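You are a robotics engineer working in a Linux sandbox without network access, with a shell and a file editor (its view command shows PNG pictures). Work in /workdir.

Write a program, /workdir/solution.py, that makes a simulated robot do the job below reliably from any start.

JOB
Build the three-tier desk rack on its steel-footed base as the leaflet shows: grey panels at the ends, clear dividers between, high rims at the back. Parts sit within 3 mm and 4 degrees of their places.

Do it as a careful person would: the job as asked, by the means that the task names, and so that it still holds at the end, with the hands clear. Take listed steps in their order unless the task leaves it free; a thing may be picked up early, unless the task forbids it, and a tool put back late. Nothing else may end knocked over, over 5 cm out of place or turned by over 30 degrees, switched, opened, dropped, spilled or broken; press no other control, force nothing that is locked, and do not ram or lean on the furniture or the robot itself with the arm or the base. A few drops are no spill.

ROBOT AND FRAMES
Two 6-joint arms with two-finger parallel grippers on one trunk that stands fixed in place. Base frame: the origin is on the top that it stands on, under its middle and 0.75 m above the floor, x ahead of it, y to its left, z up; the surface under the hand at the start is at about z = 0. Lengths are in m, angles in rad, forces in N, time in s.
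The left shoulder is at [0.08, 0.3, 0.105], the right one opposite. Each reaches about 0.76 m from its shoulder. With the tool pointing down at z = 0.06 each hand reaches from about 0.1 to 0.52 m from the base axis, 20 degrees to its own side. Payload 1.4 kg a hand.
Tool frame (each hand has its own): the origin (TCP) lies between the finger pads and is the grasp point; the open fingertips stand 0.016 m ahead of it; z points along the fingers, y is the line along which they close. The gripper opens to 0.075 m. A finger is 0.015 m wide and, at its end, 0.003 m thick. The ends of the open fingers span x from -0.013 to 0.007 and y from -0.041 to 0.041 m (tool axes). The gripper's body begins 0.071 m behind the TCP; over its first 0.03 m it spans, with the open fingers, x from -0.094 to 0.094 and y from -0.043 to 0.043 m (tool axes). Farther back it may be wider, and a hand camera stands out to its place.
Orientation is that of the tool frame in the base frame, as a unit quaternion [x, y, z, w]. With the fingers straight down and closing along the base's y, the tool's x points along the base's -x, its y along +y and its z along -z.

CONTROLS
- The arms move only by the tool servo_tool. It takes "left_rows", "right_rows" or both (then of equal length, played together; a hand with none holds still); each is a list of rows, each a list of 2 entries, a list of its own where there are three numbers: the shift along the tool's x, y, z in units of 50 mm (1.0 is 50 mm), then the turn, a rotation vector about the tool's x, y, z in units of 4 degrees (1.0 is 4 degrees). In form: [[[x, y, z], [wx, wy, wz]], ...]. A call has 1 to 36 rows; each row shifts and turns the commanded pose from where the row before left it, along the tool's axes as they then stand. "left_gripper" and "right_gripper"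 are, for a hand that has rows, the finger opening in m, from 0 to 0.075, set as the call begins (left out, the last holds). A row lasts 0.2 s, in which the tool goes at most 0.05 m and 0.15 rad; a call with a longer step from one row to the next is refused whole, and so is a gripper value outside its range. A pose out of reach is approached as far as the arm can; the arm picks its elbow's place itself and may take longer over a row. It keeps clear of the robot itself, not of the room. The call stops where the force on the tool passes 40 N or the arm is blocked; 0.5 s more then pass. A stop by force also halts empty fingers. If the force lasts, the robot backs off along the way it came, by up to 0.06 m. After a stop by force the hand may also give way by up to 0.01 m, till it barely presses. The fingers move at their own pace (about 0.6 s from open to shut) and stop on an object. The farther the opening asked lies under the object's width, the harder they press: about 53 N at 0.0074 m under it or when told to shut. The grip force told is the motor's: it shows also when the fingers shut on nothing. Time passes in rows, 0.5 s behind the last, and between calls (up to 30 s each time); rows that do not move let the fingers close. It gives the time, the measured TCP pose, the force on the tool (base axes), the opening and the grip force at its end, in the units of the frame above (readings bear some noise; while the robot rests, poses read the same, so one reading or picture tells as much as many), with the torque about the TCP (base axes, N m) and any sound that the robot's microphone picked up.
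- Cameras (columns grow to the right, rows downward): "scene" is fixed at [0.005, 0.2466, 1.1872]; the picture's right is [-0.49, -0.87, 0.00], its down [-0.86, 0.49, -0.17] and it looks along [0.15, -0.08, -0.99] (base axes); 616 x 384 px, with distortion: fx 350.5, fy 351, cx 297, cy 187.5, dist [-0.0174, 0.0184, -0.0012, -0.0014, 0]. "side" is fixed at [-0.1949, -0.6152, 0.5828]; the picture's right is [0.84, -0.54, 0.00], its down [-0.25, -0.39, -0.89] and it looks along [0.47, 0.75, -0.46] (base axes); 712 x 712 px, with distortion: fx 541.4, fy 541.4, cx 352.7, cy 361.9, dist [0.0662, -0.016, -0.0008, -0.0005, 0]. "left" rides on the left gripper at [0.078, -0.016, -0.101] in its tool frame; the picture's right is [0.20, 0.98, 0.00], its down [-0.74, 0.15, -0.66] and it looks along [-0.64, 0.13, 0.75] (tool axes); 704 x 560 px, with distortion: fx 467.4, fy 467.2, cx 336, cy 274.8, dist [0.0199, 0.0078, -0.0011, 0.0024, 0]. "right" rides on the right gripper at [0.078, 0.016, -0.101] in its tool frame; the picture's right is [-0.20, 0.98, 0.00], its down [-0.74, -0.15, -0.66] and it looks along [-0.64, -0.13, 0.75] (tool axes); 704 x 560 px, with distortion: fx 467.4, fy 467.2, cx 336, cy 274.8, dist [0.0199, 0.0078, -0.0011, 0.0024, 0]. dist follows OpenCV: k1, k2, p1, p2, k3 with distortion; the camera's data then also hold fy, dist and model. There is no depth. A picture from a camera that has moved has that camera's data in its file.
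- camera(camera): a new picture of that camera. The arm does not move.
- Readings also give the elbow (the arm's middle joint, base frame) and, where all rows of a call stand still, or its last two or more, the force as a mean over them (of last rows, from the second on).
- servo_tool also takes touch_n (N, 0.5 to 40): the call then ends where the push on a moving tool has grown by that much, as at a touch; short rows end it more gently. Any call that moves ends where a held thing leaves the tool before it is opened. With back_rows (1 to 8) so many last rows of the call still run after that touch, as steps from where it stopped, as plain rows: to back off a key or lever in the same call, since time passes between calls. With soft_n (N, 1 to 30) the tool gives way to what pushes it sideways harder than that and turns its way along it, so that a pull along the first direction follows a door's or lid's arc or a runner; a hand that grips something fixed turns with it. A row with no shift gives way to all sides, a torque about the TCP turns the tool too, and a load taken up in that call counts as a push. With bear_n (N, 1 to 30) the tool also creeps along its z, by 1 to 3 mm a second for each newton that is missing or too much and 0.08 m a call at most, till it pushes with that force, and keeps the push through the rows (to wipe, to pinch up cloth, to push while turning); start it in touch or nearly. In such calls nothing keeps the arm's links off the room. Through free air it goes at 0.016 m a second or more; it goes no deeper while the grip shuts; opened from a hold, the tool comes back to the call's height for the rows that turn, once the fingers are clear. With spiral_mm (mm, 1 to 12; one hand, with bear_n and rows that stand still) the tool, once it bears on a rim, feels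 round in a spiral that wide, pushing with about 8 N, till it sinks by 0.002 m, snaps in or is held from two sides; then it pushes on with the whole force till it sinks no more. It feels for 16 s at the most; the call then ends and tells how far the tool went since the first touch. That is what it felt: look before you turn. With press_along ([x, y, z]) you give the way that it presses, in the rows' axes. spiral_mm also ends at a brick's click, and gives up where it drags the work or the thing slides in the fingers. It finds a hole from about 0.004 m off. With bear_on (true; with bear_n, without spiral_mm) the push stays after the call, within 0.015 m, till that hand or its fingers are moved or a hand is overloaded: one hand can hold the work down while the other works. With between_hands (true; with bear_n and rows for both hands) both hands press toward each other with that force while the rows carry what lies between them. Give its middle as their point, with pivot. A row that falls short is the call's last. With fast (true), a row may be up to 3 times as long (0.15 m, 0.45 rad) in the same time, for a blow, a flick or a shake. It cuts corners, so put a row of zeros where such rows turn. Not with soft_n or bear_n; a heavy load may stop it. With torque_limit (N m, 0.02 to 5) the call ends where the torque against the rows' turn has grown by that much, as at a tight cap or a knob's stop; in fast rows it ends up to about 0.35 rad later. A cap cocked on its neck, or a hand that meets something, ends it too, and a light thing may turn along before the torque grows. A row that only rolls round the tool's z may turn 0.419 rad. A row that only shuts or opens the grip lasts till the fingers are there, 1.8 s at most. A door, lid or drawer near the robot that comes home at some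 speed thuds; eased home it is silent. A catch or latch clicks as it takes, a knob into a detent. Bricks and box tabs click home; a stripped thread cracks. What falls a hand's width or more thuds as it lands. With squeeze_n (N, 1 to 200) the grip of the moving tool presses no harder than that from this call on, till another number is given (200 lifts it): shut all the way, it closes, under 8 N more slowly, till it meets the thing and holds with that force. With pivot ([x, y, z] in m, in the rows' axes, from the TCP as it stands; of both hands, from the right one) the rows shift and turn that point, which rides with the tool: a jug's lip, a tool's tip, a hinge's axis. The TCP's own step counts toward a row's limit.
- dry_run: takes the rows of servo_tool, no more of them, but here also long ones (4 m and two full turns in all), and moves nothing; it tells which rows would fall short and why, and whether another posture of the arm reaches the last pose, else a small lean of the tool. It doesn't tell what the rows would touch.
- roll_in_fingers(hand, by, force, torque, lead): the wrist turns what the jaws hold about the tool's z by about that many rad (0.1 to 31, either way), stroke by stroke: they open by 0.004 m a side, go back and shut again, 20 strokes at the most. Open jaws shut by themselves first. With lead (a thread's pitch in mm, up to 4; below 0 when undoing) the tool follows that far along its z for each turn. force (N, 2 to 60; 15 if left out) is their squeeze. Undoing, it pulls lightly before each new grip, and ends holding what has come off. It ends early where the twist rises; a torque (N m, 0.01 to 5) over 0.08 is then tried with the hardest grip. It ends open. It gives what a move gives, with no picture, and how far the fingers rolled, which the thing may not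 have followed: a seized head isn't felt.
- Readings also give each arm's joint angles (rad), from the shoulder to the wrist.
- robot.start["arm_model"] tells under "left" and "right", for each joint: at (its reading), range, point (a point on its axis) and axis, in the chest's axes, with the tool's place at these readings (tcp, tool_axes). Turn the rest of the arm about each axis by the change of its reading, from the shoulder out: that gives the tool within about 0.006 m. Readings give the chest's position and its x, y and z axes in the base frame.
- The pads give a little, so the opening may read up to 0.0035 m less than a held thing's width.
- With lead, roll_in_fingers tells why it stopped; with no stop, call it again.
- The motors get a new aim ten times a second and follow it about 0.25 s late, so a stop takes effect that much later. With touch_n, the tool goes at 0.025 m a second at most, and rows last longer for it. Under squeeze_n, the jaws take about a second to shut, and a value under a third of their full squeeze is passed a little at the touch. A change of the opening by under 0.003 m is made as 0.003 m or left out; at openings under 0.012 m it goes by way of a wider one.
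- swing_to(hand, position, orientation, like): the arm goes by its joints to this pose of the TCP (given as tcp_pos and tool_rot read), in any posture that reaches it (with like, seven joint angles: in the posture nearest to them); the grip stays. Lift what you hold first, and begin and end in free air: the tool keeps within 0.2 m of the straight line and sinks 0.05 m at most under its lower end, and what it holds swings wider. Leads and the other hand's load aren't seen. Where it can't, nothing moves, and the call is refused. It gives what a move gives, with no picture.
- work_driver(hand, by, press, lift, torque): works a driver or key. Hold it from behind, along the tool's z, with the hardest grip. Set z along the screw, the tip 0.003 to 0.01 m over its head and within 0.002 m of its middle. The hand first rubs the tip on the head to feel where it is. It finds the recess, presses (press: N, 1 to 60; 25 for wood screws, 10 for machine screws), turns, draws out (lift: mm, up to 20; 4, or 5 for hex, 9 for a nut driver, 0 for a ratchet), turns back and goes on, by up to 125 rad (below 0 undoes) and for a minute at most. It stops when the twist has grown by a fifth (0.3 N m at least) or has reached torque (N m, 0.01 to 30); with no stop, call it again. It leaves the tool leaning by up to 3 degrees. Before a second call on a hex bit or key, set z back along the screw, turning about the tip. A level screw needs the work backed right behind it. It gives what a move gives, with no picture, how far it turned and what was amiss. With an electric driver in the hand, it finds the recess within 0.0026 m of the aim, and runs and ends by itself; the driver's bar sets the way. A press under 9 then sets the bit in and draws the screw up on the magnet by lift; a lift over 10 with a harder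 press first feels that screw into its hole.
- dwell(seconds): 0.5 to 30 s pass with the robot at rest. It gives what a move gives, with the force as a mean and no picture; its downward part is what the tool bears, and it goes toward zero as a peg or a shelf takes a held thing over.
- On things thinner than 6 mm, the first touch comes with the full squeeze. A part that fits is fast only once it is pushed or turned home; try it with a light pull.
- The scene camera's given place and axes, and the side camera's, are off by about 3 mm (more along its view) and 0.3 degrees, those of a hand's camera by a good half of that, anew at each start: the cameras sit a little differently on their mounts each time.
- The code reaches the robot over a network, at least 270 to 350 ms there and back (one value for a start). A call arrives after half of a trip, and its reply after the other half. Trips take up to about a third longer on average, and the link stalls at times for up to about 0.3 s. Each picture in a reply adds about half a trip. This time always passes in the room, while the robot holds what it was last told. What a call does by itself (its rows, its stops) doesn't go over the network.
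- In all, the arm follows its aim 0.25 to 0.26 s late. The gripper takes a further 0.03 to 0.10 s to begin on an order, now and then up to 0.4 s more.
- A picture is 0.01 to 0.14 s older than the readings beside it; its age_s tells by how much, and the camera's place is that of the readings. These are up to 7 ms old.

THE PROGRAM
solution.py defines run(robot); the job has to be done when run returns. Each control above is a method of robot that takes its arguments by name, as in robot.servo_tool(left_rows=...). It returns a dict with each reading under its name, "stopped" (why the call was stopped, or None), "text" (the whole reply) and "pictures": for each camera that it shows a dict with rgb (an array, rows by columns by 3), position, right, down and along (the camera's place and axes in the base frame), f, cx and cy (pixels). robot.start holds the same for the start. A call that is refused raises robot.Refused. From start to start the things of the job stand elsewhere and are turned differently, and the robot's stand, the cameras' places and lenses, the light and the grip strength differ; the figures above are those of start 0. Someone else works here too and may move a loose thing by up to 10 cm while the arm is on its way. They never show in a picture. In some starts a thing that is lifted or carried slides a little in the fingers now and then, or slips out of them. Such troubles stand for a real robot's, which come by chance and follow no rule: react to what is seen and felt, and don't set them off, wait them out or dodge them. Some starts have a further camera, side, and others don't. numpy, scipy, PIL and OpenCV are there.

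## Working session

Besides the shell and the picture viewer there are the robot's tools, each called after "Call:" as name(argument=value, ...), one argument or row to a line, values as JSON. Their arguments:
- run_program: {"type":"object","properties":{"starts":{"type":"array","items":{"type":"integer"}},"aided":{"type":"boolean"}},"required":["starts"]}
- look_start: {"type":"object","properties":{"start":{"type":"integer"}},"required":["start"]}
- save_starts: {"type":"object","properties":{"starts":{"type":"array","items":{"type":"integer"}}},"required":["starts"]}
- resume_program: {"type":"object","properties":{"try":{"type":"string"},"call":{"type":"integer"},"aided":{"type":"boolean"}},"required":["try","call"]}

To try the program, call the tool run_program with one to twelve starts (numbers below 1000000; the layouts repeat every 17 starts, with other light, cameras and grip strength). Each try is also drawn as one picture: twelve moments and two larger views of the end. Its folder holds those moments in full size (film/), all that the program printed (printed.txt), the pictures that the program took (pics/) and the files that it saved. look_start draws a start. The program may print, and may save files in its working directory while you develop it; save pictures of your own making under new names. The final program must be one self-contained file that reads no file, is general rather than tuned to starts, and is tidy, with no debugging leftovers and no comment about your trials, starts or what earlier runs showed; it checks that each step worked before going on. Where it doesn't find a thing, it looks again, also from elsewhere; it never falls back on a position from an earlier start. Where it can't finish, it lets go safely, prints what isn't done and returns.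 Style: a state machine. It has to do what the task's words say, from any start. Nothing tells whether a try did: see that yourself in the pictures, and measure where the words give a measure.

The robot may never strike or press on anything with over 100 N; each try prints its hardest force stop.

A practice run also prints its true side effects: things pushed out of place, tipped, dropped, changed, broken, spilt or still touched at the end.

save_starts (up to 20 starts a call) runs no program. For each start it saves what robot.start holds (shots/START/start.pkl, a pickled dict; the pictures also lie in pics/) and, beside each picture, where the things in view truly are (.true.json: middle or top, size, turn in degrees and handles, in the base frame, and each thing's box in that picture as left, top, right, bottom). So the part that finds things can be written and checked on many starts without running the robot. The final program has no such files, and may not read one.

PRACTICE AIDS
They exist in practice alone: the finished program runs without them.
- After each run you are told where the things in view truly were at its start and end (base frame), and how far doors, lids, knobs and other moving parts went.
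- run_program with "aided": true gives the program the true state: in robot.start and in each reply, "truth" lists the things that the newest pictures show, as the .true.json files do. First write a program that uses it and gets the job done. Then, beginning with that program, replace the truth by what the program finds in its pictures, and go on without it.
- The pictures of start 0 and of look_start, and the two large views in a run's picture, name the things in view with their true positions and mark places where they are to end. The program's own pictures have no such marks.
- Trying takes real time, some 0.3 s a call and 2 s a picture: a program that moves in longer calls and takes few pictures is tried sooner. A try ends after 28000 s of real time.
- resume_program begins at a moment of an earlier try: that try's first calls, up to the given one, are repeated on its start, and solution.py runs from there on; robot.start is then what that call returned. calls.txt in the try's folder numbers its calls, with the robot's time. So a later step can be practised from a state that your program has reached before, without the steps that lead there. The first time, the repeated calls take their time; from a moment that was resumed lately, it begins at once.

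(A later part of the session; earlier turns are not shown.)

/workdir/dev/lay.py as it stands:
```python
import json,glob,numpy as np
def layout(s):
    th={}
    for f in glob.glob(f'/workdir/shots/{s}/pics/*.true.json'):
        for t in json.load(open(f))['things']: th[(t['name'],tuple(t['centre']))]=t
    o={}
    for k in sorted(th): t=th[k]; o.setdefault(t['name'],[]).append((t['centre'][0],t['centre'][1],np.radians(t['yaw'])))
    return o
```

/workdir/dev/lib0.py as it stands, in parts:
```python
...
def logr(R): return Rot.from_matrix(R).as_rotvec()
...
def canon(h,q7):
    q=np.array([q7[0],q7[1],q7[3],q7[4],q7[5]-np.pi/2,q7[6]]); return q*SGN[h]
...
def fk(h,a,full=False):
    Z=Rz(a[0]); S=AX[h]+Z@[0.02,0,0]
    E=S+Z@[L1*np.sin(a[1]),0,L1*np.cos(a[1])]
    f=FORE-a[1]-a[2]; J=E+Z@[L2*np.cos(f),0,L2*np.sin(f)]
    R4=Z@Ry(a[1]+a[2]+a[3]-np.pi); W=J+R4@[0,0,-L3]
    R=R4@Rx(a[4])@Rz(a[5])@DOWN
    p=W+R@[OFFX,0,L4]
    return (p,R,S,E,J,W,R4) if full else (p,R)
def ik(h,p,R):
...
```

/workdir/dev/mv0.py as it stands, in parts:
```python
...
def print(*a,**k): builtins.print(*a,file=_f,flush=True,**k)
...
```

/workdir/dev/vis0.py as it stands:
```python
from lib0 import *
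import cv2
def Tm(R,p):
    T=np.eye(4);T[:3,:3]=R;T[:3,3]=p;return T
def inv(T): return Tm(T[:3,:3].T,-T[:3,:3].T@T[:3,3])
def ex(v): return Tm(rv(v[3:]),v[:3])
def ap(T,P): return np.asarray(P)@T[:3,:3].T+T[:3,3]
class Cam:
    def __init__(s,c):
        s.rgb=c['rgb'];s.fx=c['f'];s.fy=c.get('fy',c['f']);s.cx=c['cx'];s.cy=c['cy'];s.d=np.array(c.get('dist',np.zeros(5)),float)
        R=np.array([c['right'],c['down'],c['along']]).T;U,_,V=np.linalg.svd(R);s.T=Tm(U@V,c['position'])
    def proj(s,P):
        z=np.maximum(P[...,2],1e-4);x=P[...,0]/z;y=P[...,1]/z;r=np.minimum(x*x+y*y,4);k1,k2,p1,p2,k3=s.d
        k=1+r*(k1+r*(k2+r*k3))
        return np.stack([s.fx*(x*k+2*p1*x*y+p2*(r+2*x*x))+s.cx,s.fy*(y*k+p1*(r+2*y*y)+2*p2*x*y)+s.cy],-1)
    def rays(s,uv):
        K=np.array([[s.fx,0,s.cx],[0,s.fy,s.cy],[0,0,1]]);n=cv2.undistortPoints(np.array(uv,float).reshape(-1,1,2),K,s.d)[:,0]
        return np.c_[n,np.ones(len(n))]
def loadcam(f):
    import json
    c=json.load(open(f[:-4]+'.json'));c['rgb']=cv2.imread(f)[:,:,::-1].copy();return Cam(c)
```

View /workdir/view/a.png

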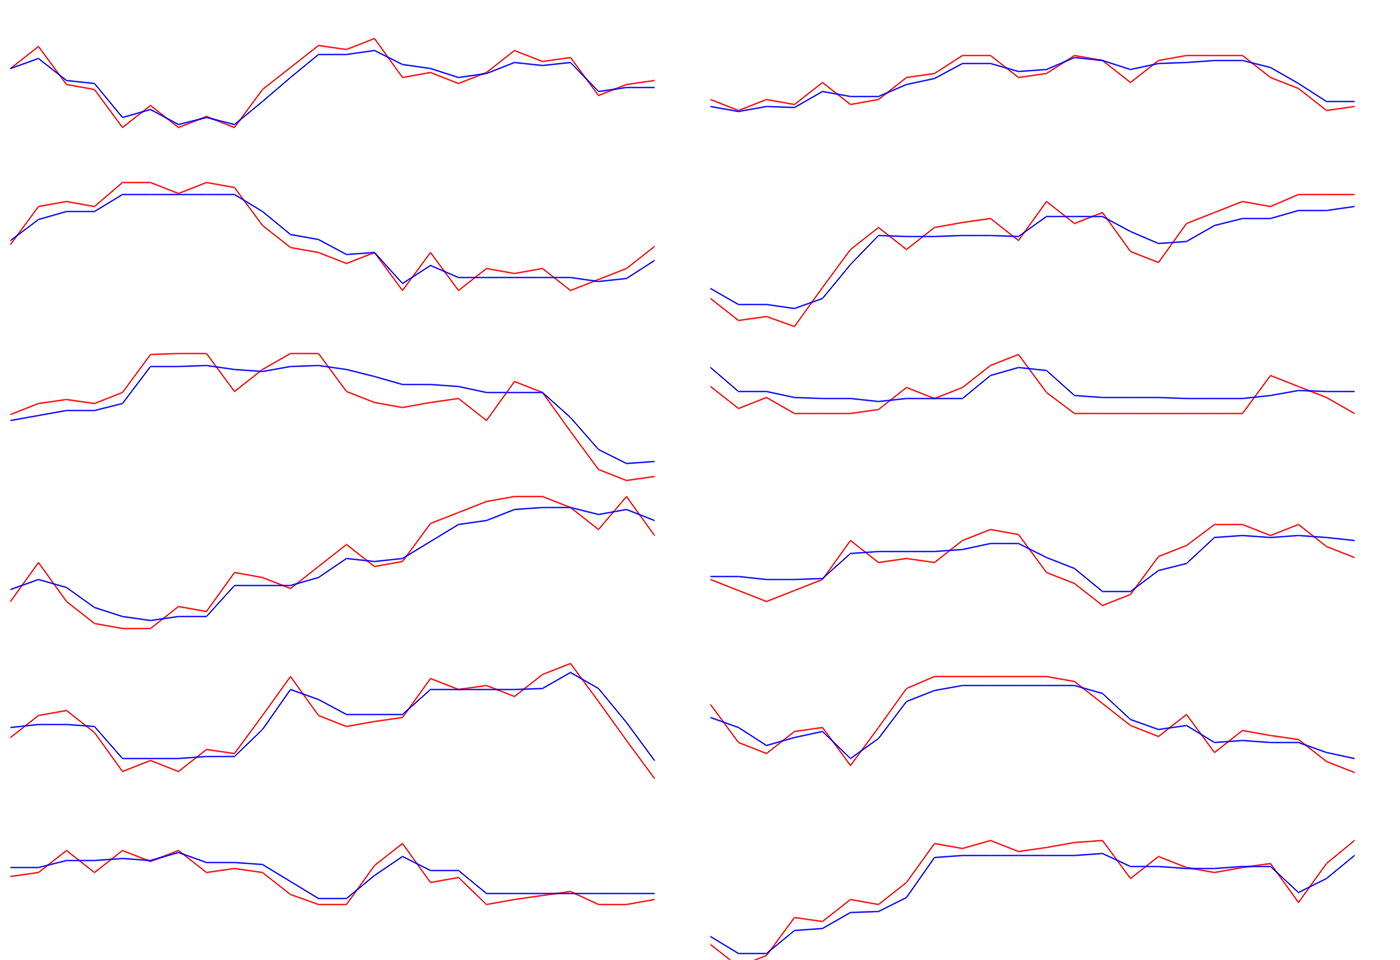

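```bash
cd /workdir/dev; cat > t10.py <<'E'
from lib0 import *
def jacob(h,a):
    p,R=fk(h,a);J=np.zeros((6,6))
    for j in range(6):
        b=a.copy();b[j]+=1e-5;P,Q=fk(h,b);J[:3,j]=(P-p)/1e-5;J[3:,j]=logr(Q@R.T)/1e-5
    return J
for run in ('006_start5','005_start14'):
  L=pickle.load(open(f'../runs/{run}/log.pkl','rb'))
  for h in ('left','right'):
    E=[];T=[];tags=[];Qs=[]
    for t,r in L:
        if t=='touch': break
        if 'cmd' not in r: continue
        a=canon(h,r[h+'_joint angles']);c=ik(h,*r['cmd'][h])
        if c is None or abs(c-a).max()>.2: continue
        E.append(c-a);T.append(-jacob(h,a).T@np.r_[r[h+'_contact_force'],r[h+'_wrist_torque']]);tags.append(t);Qs.append(a)
    E=np.array(E);T=np.array(T)
    print(run,h,[(np.polyfit(E[:,j],T[:,j],1).round(2),np.corrcoef(E[:,j],T[:,j])[0,1].round(2)) for j in range(6)])
    if h=='left' and run[2]=='6':
        for t,e,x in zip(tags,E,T):
            if t in('press','lift','dwell','drag','shut'): print(t,e.round(3),x.round(2))
    for j in range(6): u=np.unique(np.array(Qs)[:,j].round(3));print(j,np.sort(np.diff(u))[:14].round(3))
E
python t10.py
```

```text
006_start5 left [(array([37.14, -0.02]), np.float64(0.62)), (array([72.7, -0.2]), np.float64(0.7)), (array([80.19, -0.05]), np.float64(0.98)), (array([-8.01, -0.23]), np.float64(-0.36)), (array([10.41, -0.04]), np.float64(0.66)), (array([5.93, 0.  ]), np.float64(0.71))]
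shut [-0.003  0.015  0.011 -0.014  0.005  0.014] [-0.2   1.17  0.96 -0.01 -0.1   0.29]
press [-0.003  0.019  0.022 -0.027  0.005  0.014] [ 0.04  1.67  1.47 -0.04  0.03  0.22]
press [-0.003  0.023  0.032 -0.042  0.005  0.016] [0.05 2.49 2.4  0.13 0.01 0.28]
press [-0.003  0.027  0.043 -0.058  0.005  0.016] [ 0.12  3.43  3.39  0.2  -0.11  0.31]
press [-0.003  0.033  0.05  -0.07   0.004  0.016] [ 0.1   4.03  4.2   0.24 -0.26  0.33]
press [-0.001  0.043  0.056 -0.078 -0.     0.016] [ 0.36  4.67  4.44 -0.13 -0.19  0.26]
press [-0.001  0.052  0.059 -0.089 -0.002  0.016] [ 0.53  5.25  4.88 -0.27 -0.17  0.22]
lift [ 0.001  0.018 -0.017  0.016 -0.002  0.016] [-0.26 -0.22 -1.25 -0.76  0.23  0.07]
lift [ 0.001  0.005 -0.025  0.025  0.004  0.007] [-0.43 -1.51 -2.45 -0.82  0.19 -0.12]
lift [-0.001 -0.001 -0.037  0.034  0.014  0.004] [-0.08 -1.98 -2.95 -1.03  0.25 -0.12]
lift [-0.001 -0.007 -0.038  0.021  0.026  0.004] [-0.2  -2.71 -3.51 -0.99  0.33 -0.06]
lift [-0.001 -0.01  -0.036  0.023  0.026  0.004] [-0.17 -2.57 -3.22 -0.9   0.34 -0.06]
lift [-0.001 -0.013 -0.039  0.024  0.026  0.004] [ 0.22 -2.5  -3.05 -0.76  0.52 -0.09]
lift [-0.001 -0.015 -0.037  0.024  0.026  0.004] [-0.13 -2.66 -3.01 -0.61  0.35 -0.06]
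lift [-0.003 -0.017 -0.04   0.025  0.026  0.004] [-0.07 -2.74 -3.25 -0.74  0.35 -0.07]
dwell [-0.003 -0.019 -0.037  0.022  0.026  0.004] [-0.08 -2.48 -2.82 -0.59  0.34 -0.04]
drag [ 0.008 -0.005  0.027 -0.007  0.06  -0.088] [ 0.24  1.55  2.51  0.94  0.51 -0.42]
0 [0.001 0.001 0.001 0.001 0.001 0.001 0.002 0.002 0.002 0.002 0.002 0.002 0.002 0.004]
1 [0.001 0.001 0.001 0.002 0.002 0.002 0.002 0.002 0.002 0.002 0.002 0.002 0.003 0.004]
2 [0.001 0.001 0.001 0.002 0.002 0.002 0.002 0.002 0.002 0.002 0.003 0.003 0.004 0.004]
3 [0.001 0.001 0.001 0.002 0.002 0.002 0.002 0.002 0.002 0.002 0.002 0.002 0.002 0.002]
4 [0.001 0.001 0.001 0.001 0.002 0.002 0.002 0.002 0.002 0.002 0.002 0.002 0.002 0.002]
5 [0.001 0.002 0.002 0.002 0.002 0.002 0.002 0.003 0.003 0.005 0.005 0.005 0.006 0.007]
006_start5 right [(array([26.32, -0.01]), np.float64(0.67)), (array([12.39,  0.01]), np.float64(0.31)), (array([55.3 ,  0.16]), np.float64(0.93)), (array([-2.36,  0.01]), np.float64(-0.08)), (array([4.55, 0.05]), np.float64(0.28)), (array([ 2.88, -0.  ]), np.float64(0.46))]
0 [0.001 0.001 0.002 0.002 0.002 0.002 0.002 0.002 0.003 0.003 0.004 0.004 0.004 0.005]
1 [0.001 0.001 0.002 0.002 0.002 0.002 0.003 0.004 0.005 0.007 0.011 0.011 0.014 0.016]
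2 [0.001 0.001 0.001 0.002 0.002 0.002 0.002 0.002 0.002 0.002 0.002 0.002 0.004 0.005]
3 [0.002 0.002 0.002 0.002 0.002 0.002 0.002 0.002 0.003 0.004 0.004 0.005 0.005 0.005]
4 [0.001 0.001 0.002 0.002 0.002 0.002 0.002 0.004 0.007 0.009 0.014 0.014 0.02 ]
5 [0.001 0.002 0.002 0.002 0.002 0.002 0.003 0.003 0.004 0.005 0.005 0.005 0.011]
005_start14 left [(array([-26.41,  -0.14]), np.float64(-0.35)), (array([11.5 , -0.14]), np.float64(0.35)), (array([54.38,  0.14]), np.float64(0.79)), (array([-0.48,  0.21]), np.float64(-0.01)), (array([6.46, 0.02]), np.float64(0.8)), (array([ 1.83, -0.02]), np.float64(0.42))]
0 [0.001 0.001 0.002 0.002 0.002 0.002 0.003 0.058 0.063 0.099 0.117 0.187 0.369 0.408]
1 [0.001 0.002 0.002 0.002 0.002 0.003 0.005 0.014 0.023 0.078 0.082 0.131]
2 [0.001 0.001 0.002 0.002 0.002 0.002 0.002 0.002 0.005 0.021 0.023 0.03  0.033 0.073]
3 [0.002 0.002 0.002 0.002 0.002 0.004 0.005 0.007 0.008 0.008 0.009 0.025 0.033 0.05 ]
4 [0.002 0.002 0.002 0.002 0.003 0.003 0.011 0.937]
5 [0.003 0.009 0.009 0.016 0.025 0.026 0.049 0.079 0.08  0.206 0.422 0.492 1.124]
005_start14 right [(array([66.63, -0.22]), np.float64(0.68)), (array([-12.96,  -0.09]), np.float64(-0.7)), (array([55.14, -0.03]), np.float64(0.93)), (array([-19.71,  -0.14]), np.float64(-0.67)), (array([3.93, 0.03]), np.float64(0.27)), (array([3.94, 0.01]), np.float64(0.72))]
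0 [0.001 0.002 0.002 0.007 0.009 0.012 0.059 0.101 0.128 0.131 0.218 0.262 0.293 0.335]
1 [0.001 0.002 0.003 0.005 0.011 0.025 0.032 0.058 0.065 0.117 0.146 0.161 0.237 0.418]
2 [0.001 0.002 0.002 0.002 0.002 0.002 0.002 0.002 0.013 0.04  0.056 0.062 0.075 0.096]
3 [0.001 0.001 0.002 0.002 0.004 0.006 0.01  0.011 0.015 0.023 0.023 0.024 0.031 0.069]
4 [0.001 0.002 0.002 0.004 0.004 0.005 0.015 0.043 0.044 0.058 0.107 0.3   0.602]
5 [0.004 0.005 0.009 0.01  0.014 0.026 0.042 0.049 0.067 0.098 0.207 0.213 0.246 0.534]
```

```bash
mkdir -p /workdir/src; cd /workdir/src; cat > a_geometry.py <<'E'
"""Builds the three-tier desk rack with two soft, coarsely calibrated arms.

Edge models of the parts are fitted to the camera pictures, and one Kalman filter holds
the places of the parts together with the errors of the arms and cameras. A planner picks
grips that reach both ends of each move, and a state machine works through the leaflet.
Poses are 4x4 matrices; lengths are in m and angles in rad.
"""
import itertools

import cv2
import numpy as np
from numpy.linalg import inv, norm
from scipy.sparse.csgraph import dijkstra
from scipy.spatial.transform import Rotation

X, Y, Z = np.eye(3)
DEG = np.pi / 180
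SIDES = ("left", "right")


# ---------------------------------------------------------------- poses

def frame(shift=(0, 0, 0), turn=(0, 0, 0)):
    """Pose from a shift and a rotation vector; both may be stacks."""
    shift, turn = np.broadcast_arrays(np.asarray(shift, float), np.asarray(turn, float))
    pose = np.zeros(shift.shape[:-1] + (4, 4))
    matrices = Rotation.from_rotvec(turn.reshape(-1, 3).copy()).as_matrix()
    pose[..., :3, :3] = matrices.reshape(turn.shape + (3,))
    pose[..., :3, 3] = shift
    pose[..., 3, 3] = 1
    return pose


def about(axis, angle):
    return frame(turn=np.multiply.outer(angle, axis))


def twist(pose):
    """Shift and rotation vector of a pose, as six numbers."""
    return np.r_[pose[:3, 3], Rotation.from_matrix(pose[:3, :3]).as_rotvec()]


def untwist(six):
    return frame(six[..., :3], six[..., 3:])


def carry(pose, points):
    return np.asarray(points) @ np.swapaxes(pose[..., :3, :3], -1, -2) + pose[..., None, :3, 3]


def adjoint(pose):
    """Takes a small twist from a pose's own frame to the frame that the pose is given in."""
    turn, shift = pose[:3, :3], pose[:3, 3]
    return np.block([[turn, np.cross(shift, turn.T).T], [np.zeros((3, 3)), turn]])


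def heading(pose):
    return np.arctan2(pose[..., 1, 0], pose[..., 0, 0])


def wrap(angle):
    return (angle + np.pi) % (2 * np.pi) - np.pi


def lift(pose, height):
    return frame(np.multiply.outer(height, Z)) @ pose


def unit(vector):
    return vector / (norm(vector, axis=-1, keepdims=True) + 1e-12)


def sigmas(mm, degrees):
    return np.r_[np.broadcast_to(mm, 3) / 1000, np.broadcast_to(degrees, 3) * DEG]


# ---------------------------------------------------------------- the arms' build

COLUMN = {"left": np.array([0.06, 0.3, 0.105]), "right": np.array([0.06, -0.3, 0.105])}
READ_SIGN = {"left": np.array([-1, 1, 1, 1, 1, 1]), "right": np.array([1, 1, 1, 1, -1, -1])}
SHOULDER, UPPER_ARM, FOREARM, FOREARM_BEND, WRIST = 0.02, 0.264, 0.2522, 1.8107, 0.0743
AXES = np.array([Z, Y, Y, Y, X, Z])
FOREARM_END = FOREARM * np.array([np.cos(FOREARM_BEND), 0, np.sin(FOREARM_BEND)])
LINKS = [frame(), frame(SHOULDER * X), frame(UPPER_ARM * Z), frame(FOREARM_END, -np.pi * Y),
         frame(-WRIST * Z), frame()]
DOWN = about(Y, np.pi)
FLANGE = DOWN @ frame([0.0441, 0, 0.1659])
LOW = np.array([-2.58, -1.536, 0.035, -1.536, -1.536, -2.059])
HIGH = np.array([2.58, 2.059, 3.054, 1.536, 1.536, 2.059])


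def link_poses(side, joints):
    """Poses of the six links and of the tool."""
    pose, poses = frame(COLUMN[side]), []
    for j in range(6):
        pose = pose @ LINKS[j] @ about(AXES[j], joints[..., j])
        poses.append(pose)
    return poses + [pose @ FLANGE]


def tool_pose(side, joints):
    return link_poses(side, joints)[-1]


def joint_twists(side, joints):
    """One column for each joint: the twist that it gives, in the base frame."""
    poses = link_poses(side, joints)
    return np.transpose([adjoint(pose)[:, 3:] @ axis for pose, axis in zip(poses, AXES)])


def solve_joints(side, tool):
    """Joint angles with the elbow up; far outside the limits where the pose is out of reach."""
    flange = tool @ inv(FLANGE)
    x, y, z = np.moveaxis(flange[..., :3, 3] - COLUMN[side], -1, 0)
    q1 = np.arctan2(y, x)
    m = about(Z, -q1) @ flange
    lean = np.arctan2(m[..., 0, 2], m[..., 2, 2])
    out, up = np.hypot(x, y) - SHOULDER + WRIST * np.sin(lean), z + WRIST * np.cos(lean)
    span = np.hypot(out, up)
    cosine = (UPPER_ARM ** 2 + span ** 2 - FOREARM ** 2) / (2 * UPPER_ARM * span)
    q2 = np.arctan2(out, up) - np.arccos(np.clip(cosine, -1, 1))
    rise = np.arctan2(up - UPPER_ARM * np.cos(q2), out - UPPER_ARM * np.sin(q2))
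    q3 = np.where(abs(cosine) < 1, FOREARM_BEND - rise - q2, -9)
    q5 = np.arcsin(np.clip(-m[..., 1, 2], -1, 1))
    q6 = np.arctan2(m[..., 1, 0], m[..., 1, 1])
    return np.stack([q1, q2, q3, lean + np.pi - q2 - q3, q5, q6], -1)


def leeway(joints):
    return np.minimum(joints - LOW, HIGH - joints).min(-1)


def balls(start, end, radius, count):
    return np.c_[np.linspace(start, end, count), np.full(count, radius)]


LINK_BALLS = [
    balls((0, 0, -0.07), (SHOULDER, 0, 0), 0.045, 3),
    balls((0, 0, 0.06), (0, 0, UPPER_ARM), 0.04, 5),
    balls((-0.06, 0, 0.01), FOREARM_END, 0.037, 6),
    balls((0, 0, -0.04), (0.04, 0, -WRIST), 0.035, 2),
    balls((0, 0, 0), (0, 0, -0.04), 0.035, 2),
    balls((0, 0, -0.045), (0, 0, -0.065), 0.033, 2),
]
FINGER_BALLS = np.vstack([
    balls((0.004, 0.002, 0.014), (-0.005, 0.002, 0.014), 0.002, 2),
    balls((0.003, 0.003, 0.004), (-0.012, 0.003, 0.004), 0.003, 3),
    balls((0.001, 0.005, -0.008), (-0.02, 0.005, -0.008), 0.005, 3),
    balls((-0.002, 0.009, -0.024), (-0.028, 0.009, -0.024), 0.009, 3),
    balls((-0.006, 0.013, -0.044), (-0.04, 0.013, -0.044), 0.013, 3),
    balls((-0.006, 0.013, -0.062), (-0.082, 0.013, -0.074), 0.013, 5),
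])
BODY_BALLS = np.vstack([balls((-0.008, y, -0.08), (-0.08, y, -0.084), 0.015, 4)
                        for y in (-0.032, 0, 0.032)])


def hand_balls(mount, opening):
    """Balls (x, y, z, radius) that stand for the gripper and its camera, in the tool frame."""
    finger = FINGER_BALLS + [0, opening / 2, 0, 0]
    camera = carry(mount, [(0, 0, -0.008)])[0]
    return np.vstack([finger, finger * [1, -1, 1, 1], BODY_BALLS, [np.r_[camera, 0.017]],
                      balls((-0.01, 0, -0.115), camera, 0.01, 5)])


def place_balls(pose, local):
    centres = carry(pose, local[:, :3])
    radii = np.broadcast_to(local[:, 3:], centres.shape[:-1] + (1,))
    return np.concatenate([centres, radii], -1)


def finger_hulls(opening):
    """Corner points of convex pieces that cover the gripper as its own camera sees it."""
    tip = [(6, 0, 16), (-7, 0, 16), (6, 3, 16), (6, 0, -9), (5, 9, -8), (-25, 0, -9)]
    blade = [(6, 0, -9), (5, 9, -8), (-25, 0, -9), (6, 0, -70), (5, 27, -44), (5, 27, -70),
             (-55, 0, -50), (-55, 26, -60), (-94, 0, -66), (-94, 26, -70)]
    slide = list(itertools.product((6, -20), (-35, 26), (-63, -80)))
    body = np.array(list(itertools.product((6, -94), (-45, 45), (-70, -110)))) / 1000
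    tip, blade, slide = (np.array(p) / 1000 + opening / 2 * Y for p in (tip, blade, slide))
    return [tip, tip * [1, -1, 1], blade, blade * [1, -1, 1], slide, body]


POLE_BALLS = np.vstack([balls((0, 0, 0.02), (0, 0, 0.08), 0.05, 2),
                        balls((-0.01, 0, 0.12), (-0.17, 0, 0.62), 0.03, 12)])
E
cat > b_shapes.py <<'E'


# ---------------------------------------------------------------- the parts' shapes (in mm)

class Shape:
    """Solid boxes, and points along the edges with the two faces that meet there."""

    def __init__(self, edges, boxes, black=False, spacing=2.5):
        start, end, face_a, face_b, dark = (np.array(column, float) for column in zip(*edges))
        counts = np.maximum(1, norm(end - start, axis=1) // spacing - 1).astype(int)
        edge = np.repeat(np.arange(len(edges)), counts)
        along = np.concatenate([np.arange(1, n + 1) / (n + 1) for n in counts])[:, None]
        self.points = (start[edge] + (end - start)[edge] * along) / 1000
        self.steps = ((end - start) / (counts[:, None] + 1))[edge] / 1000
        self.face_a, self.face_b, self.dark = face_a[edge], face_b[edge], dark[edge]
        self.black = np.full(len(edge), black)
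        self.boxes = np.sort(np.array(boxes, float), axis=1) / 1000


def edge(start, end, face_a, face_b, dark=(0, 0, 0)):
    return start, end, face_a, face_b, dark


def block(x, y, bottom, top):
    """Edges and box of a block that is centred on the z axis."""
    edges = []
    for s in (-1, 1):
        for z, face in ((bottom, -Z), (top, Z)):
            edges += [edge((-x, s * y, z), (x, s * y, z), s * Y, face),
                      edge((s * x, -y, z), (s * x, y, z), s * X, face)]
        edges += [edge((s * x, t * y, bottom), (s * x, t * y, top), s * X, t * Y) for t in (-1, 1)]
    return edges, [[(-x, -y, bottom), (x, y, top)]]


SLOTS = (-124.4, -36.2, 124.4)
FOOT = 8


def tray(footed):
    """A shelf or the base: origin under the middle of the plastic, +y toward the high rim."""
    x, y, rim, floor, wall, inner = 150, 51.9, 49.2, 27.7, 43.2, 46
    edges = [edge((-x, y, rim), (x, y, rim), Y, Z), edge((-x, inner, rim), (x, inner, rim), -Y, Z),
             edge((-x, y, 0), (x, y, 0), Y, -Z), edge((-x, -y, 0), (x, -y, 0), -Y, -Z),
             edge((-x, -y, floor - 0.4), (x, -y, floor - 0.4), -Y, Z)]
    boxes = [[(-x, inner, 0), (x, y, rim)], [(-x, -y, 0), (x, inner, floor)]]
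    for s in (-1, 1):
        a, b, out = s * x, s * (x - 4.4), s * X
        edges += [edge((a, inner, rim), (a, y, rim), out, Z), edge((a, y, 0), (a, y, rim), out, Y),
                  edge((a, inner, wall), (a, inner, rim), out, -Y),
                  edge((a, -inner, wall), (a, inner, wall), out, Z),
                  edge((b, -inner, wall), (b, inner, wall), -out, Z),
                  edge((a, -inner, wall), (b, -inner, wall), -Y, Z),
                  edge((a, -inner, floor), (a, -inner, wall), out, -Y),
                  edge((b, -inner, floor), (b, -inner, wall), -out, -Y),
                  edge((a, -y, 0), (a, y, 0), out, -Z), edge((a, -y, 0), (a, -y, floor), out, -Y),
                  edge((a, -y, floor), (a, -inner, floor), out, Z)]
        boxes.append([(a, -inner, 0), (b, inner, wall)])
        for slot in SLOTS:
            lip = slot + s * 4.45
            edges += [edge((lip, -inner, floor), (lip, inner, floor), Z, Z, -out),
                      edge((slot, -inner, floor), (lip, -inner, floor), Z, Z, Y)]
        for vent in np.r_[-99.8 + 12.83 * np.arange(4), -11.5 + 12.83 * np.arange(9)]:
            side, end, reach = vent + s * 2.27, vent + s * 6, s * 24.8 - 3.1
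            edges += [edge((side - 6, -27.9, floor), (side + 6, 21.7, floor), Z, Z),
                      edge((end - 2.27, reach, floor), (end + 2.27, reach, floor), Z, Z)]
    if footed:
        boxes.append([(-155, -57, -FOOT), (155, 57, 0)])
    return Shape(edges, boxes, black=True)


def panel():
    """A panel or divider: origin in its middle, x across its thickness, both ends tapered."""
    t, w, h, tip_t, tip_w, tip_h = 3.05, 45.6, 45.9, 2.35, 42.65, 49
    edges = []
    for s, u in itertools.product((-1, 1), repeat=2):
        face, flank = s * X + 0.25 * u * Z, s * Y + u * Z
        edges += [edge((s * t, u * w, -h), (s * t, u * w, h), s * X, u * Y),
                  edge((s * tip_t, -tip_w, u * tip_h), (s * tip_t, tip_w, u * tip_h), face, u * Z),
                  edge((-tip_t, s * tip_w, u * tip_h), (tip_t, s * tip_w, u * tip_h), flank, u * Z),
                  edge((-t, s * w, u * h), (t, s * w, u * h), flank, s * Y)]
        edges += [edge((s * t, v * w, u * h), (s * tip_t, v * tip_w, u * tip_h), face, v * Y + u * Z)
                  for v in (-1, 1)]
    return Shape(edges, [[(-t, -w, -h), (t, w, h)],
                         [(-tip_t, -tip_w, -tip_h), (tip_t, tip_w, tip_h)]])


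def leaflet():
    """The leaning card: origin on the table under its middle, printed face toward -y."""
    x, foot, top, height = 210, -96, 60, 265
    front = np.array([0, -height, top - foot]) / 300
    corners = np.array([(-x, foot, 0), (x, foot, 0), (x, top, height), (-x, top, height)])
    edges = [edge(corners[i - 1], corners[i], front, -front) for i in range(4)]
    boxes = [[(-x, foot + (top - foot) * i / 6, 0), (x, -foot, height * (i + 1) / 6)]
             for i in range(6)]
    return Shape(edges, boxes, spacing=6)


SHELF, BASE, PANEL, LEAFLET = tray(False), tray(True), panel(), leaflet()
HOLDER = Shape(*block(128, 40, 0, 25))
HOLDER_PLACES = [frame([0.044 * (i - 2.5), 0, 0.055]) for i in range(6)]
E
cd ../dev; cat > t11.py <<'E'
import pickle,json
exec(open('../src/a_geometry.py').read()+open('../src/b_shapes.py').read())
np.set_printoptions(precision=4,suppress=True,linewidth=160)
from vis0 import Cam
from lay import layout
ims=[]
for s in range(17):
    r=pickle.load(open(f'../shots/{s}/start.pkl','rb'));B=[POLE_BALLS];o=[]
    for h in SIDES:
        q=np.array(r[h+'_joint angles'])[[0,1,3,4,5,6]];q[4]-=np.pi/2;q*=READ_SIGN[h]
        P=link_poses(h,q);assert abs(solve_joints(h,P[-1])-q).max()<1e-6
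        m=inv(P[-1])@Cam(r['pictures'][h]).T;o+=list(twist(m))
        B+=[place_balls(p,b) for p,b in zip(P,LINK_BALLS+[hand_balls(m,.075)])]
    print(np.array(o))
    if s in (0,9,7,13):
        c=Cam(r['pictures']['side' if s!=7 else 'scene']);sc=1 if s!=7 else 3;im=cv2.resize(c.rgb[:,:,::-1],None,fx=sc,fy=sc);im=cv2.convertScaleAbs(im,alpha=1.4)
        for b in np.vstack(B):
            p=carry(inv(c.T),[b[:3]])[0];cv2.circle(im,tuple(np.int32(c.proj(p)*sc)),int(sc*c.fx*b[3]/p[2]),(0,255,0),1)
        x,y,a=layout(s)['leaflet'][0]
        for u in c.proj(carry(inv(c.T)@frame([x,y,0],a*Z),LEAFLET.points)): cv2.circle(im,tuple(np.int32(u*sc)),1,(0,0,255),-1)
        ims.append(im if s!=7 else im[100:812,550:1262])
cv2.imwrite('../view/a.png',np.vstack([np.hstack(ims[:2]),np.hstack(ims[2:])]))
E
python t11.py
```

```text
[ 0.0782 -0.0162 -0.1013 -0.6008 -0.4883  1.3035  0.0773  0.0166 -0.1011 -0.5163 -0.6314  1.6902]
[ 0.077  -0.017  -0.1017 -0.5964 -0.49    1.3028  0.0786  0.0161 -0.101  -0.5124 -0.6338  1.6893]
[ 0.077  -0.0166 -0.1013 -0.5991 -0.4873  1.305   0.0782  0.0161 -0.1011 -0.5159 -0.6317  1.6908]
[ 0.0775 -0.0156 -0.1013 -0.6001 -0.4887  1.3036  0.0768  0.0158 -0.1008 -0.5146 -0.6327  1.6913]
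[ 0.0767 -0.0156 -0.1013 -0.6    -0.4892  1.3026  0.0777  0.0155 -0.101  -0.5167 -0.6335  1.6873]
[ 0.0771 -0.0157 -0.101  -0.6008 -0.4859  1.3023  0.0775  0.0155 -0.101  -0.5144 -0.6282  1.69  ]
[ 0.0778 -0.0155 -0.1014 -0.5991 -0.4881  1.3041  0.077   0.0159 -0.1008 -0.5149 -0.6338  1.6895]
[ 0.0769 -0.0165 -0.1018 -0.6003 -0.4904  1.303   0.0783  0.0156 -0.1008 -0.5155 -0.6334  1.6903]
[ 0.078  -0.0153 -0.1015 -0.5983 -0.4897  1.3044  0.0765  0.016  -0.101  -0.5165 -0.6342  1.6898]
[ 0.0773 -0.0169 -0.1014 -0.5989 -0.4884  1.305   0.0783  0.0161 -0.1012 -0.5143 -0.6334  1.6884]
[ 0.0779 -0.0162 -0.1014 -0.6006 -0.4881  1.3024  0.0773  0.0171 -0.1007 -0.5157 -0.6319  1.6888]
[ 0.0768 -0.0164 -0.1019 -0.6008 -0.4897  1.3024  0.0785  0.0158 -0.1012 -0.5182 -0.6325  1.689 ]
[ 0.0774 -0.0166 -0.1015 -0.602  -0.4897  1.3036  0.0782  0.0161 -0.1011 -0.5155 -0.6337  1.6902]
[ 0.0781 -0.0165 -0.1013 -0.5969 -0.4874  1.3033  0.0779  0.0169 -0.101  -0.5107 -0.6317  1.6894]
[ 0.0778 -0.0156 -0.1015 -0.6006 -0.4886  1.3037  0.0766  0.0158 -0.1012 -0.5163 -0.634   1.6913]
[ 0.0781 -0.0157 -0.1015 -0.6018 -0.4897  1.3045  0.0764  0.0166 -0.1008 -0.5169 -0.6336  1.6914]
[ 0.0775 -0.0169 -0.1013 -0.5976 -0.4879  1.3039  0.0785  0.0164 -0.101  -0.5154 -0.6334  1.6896]
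```

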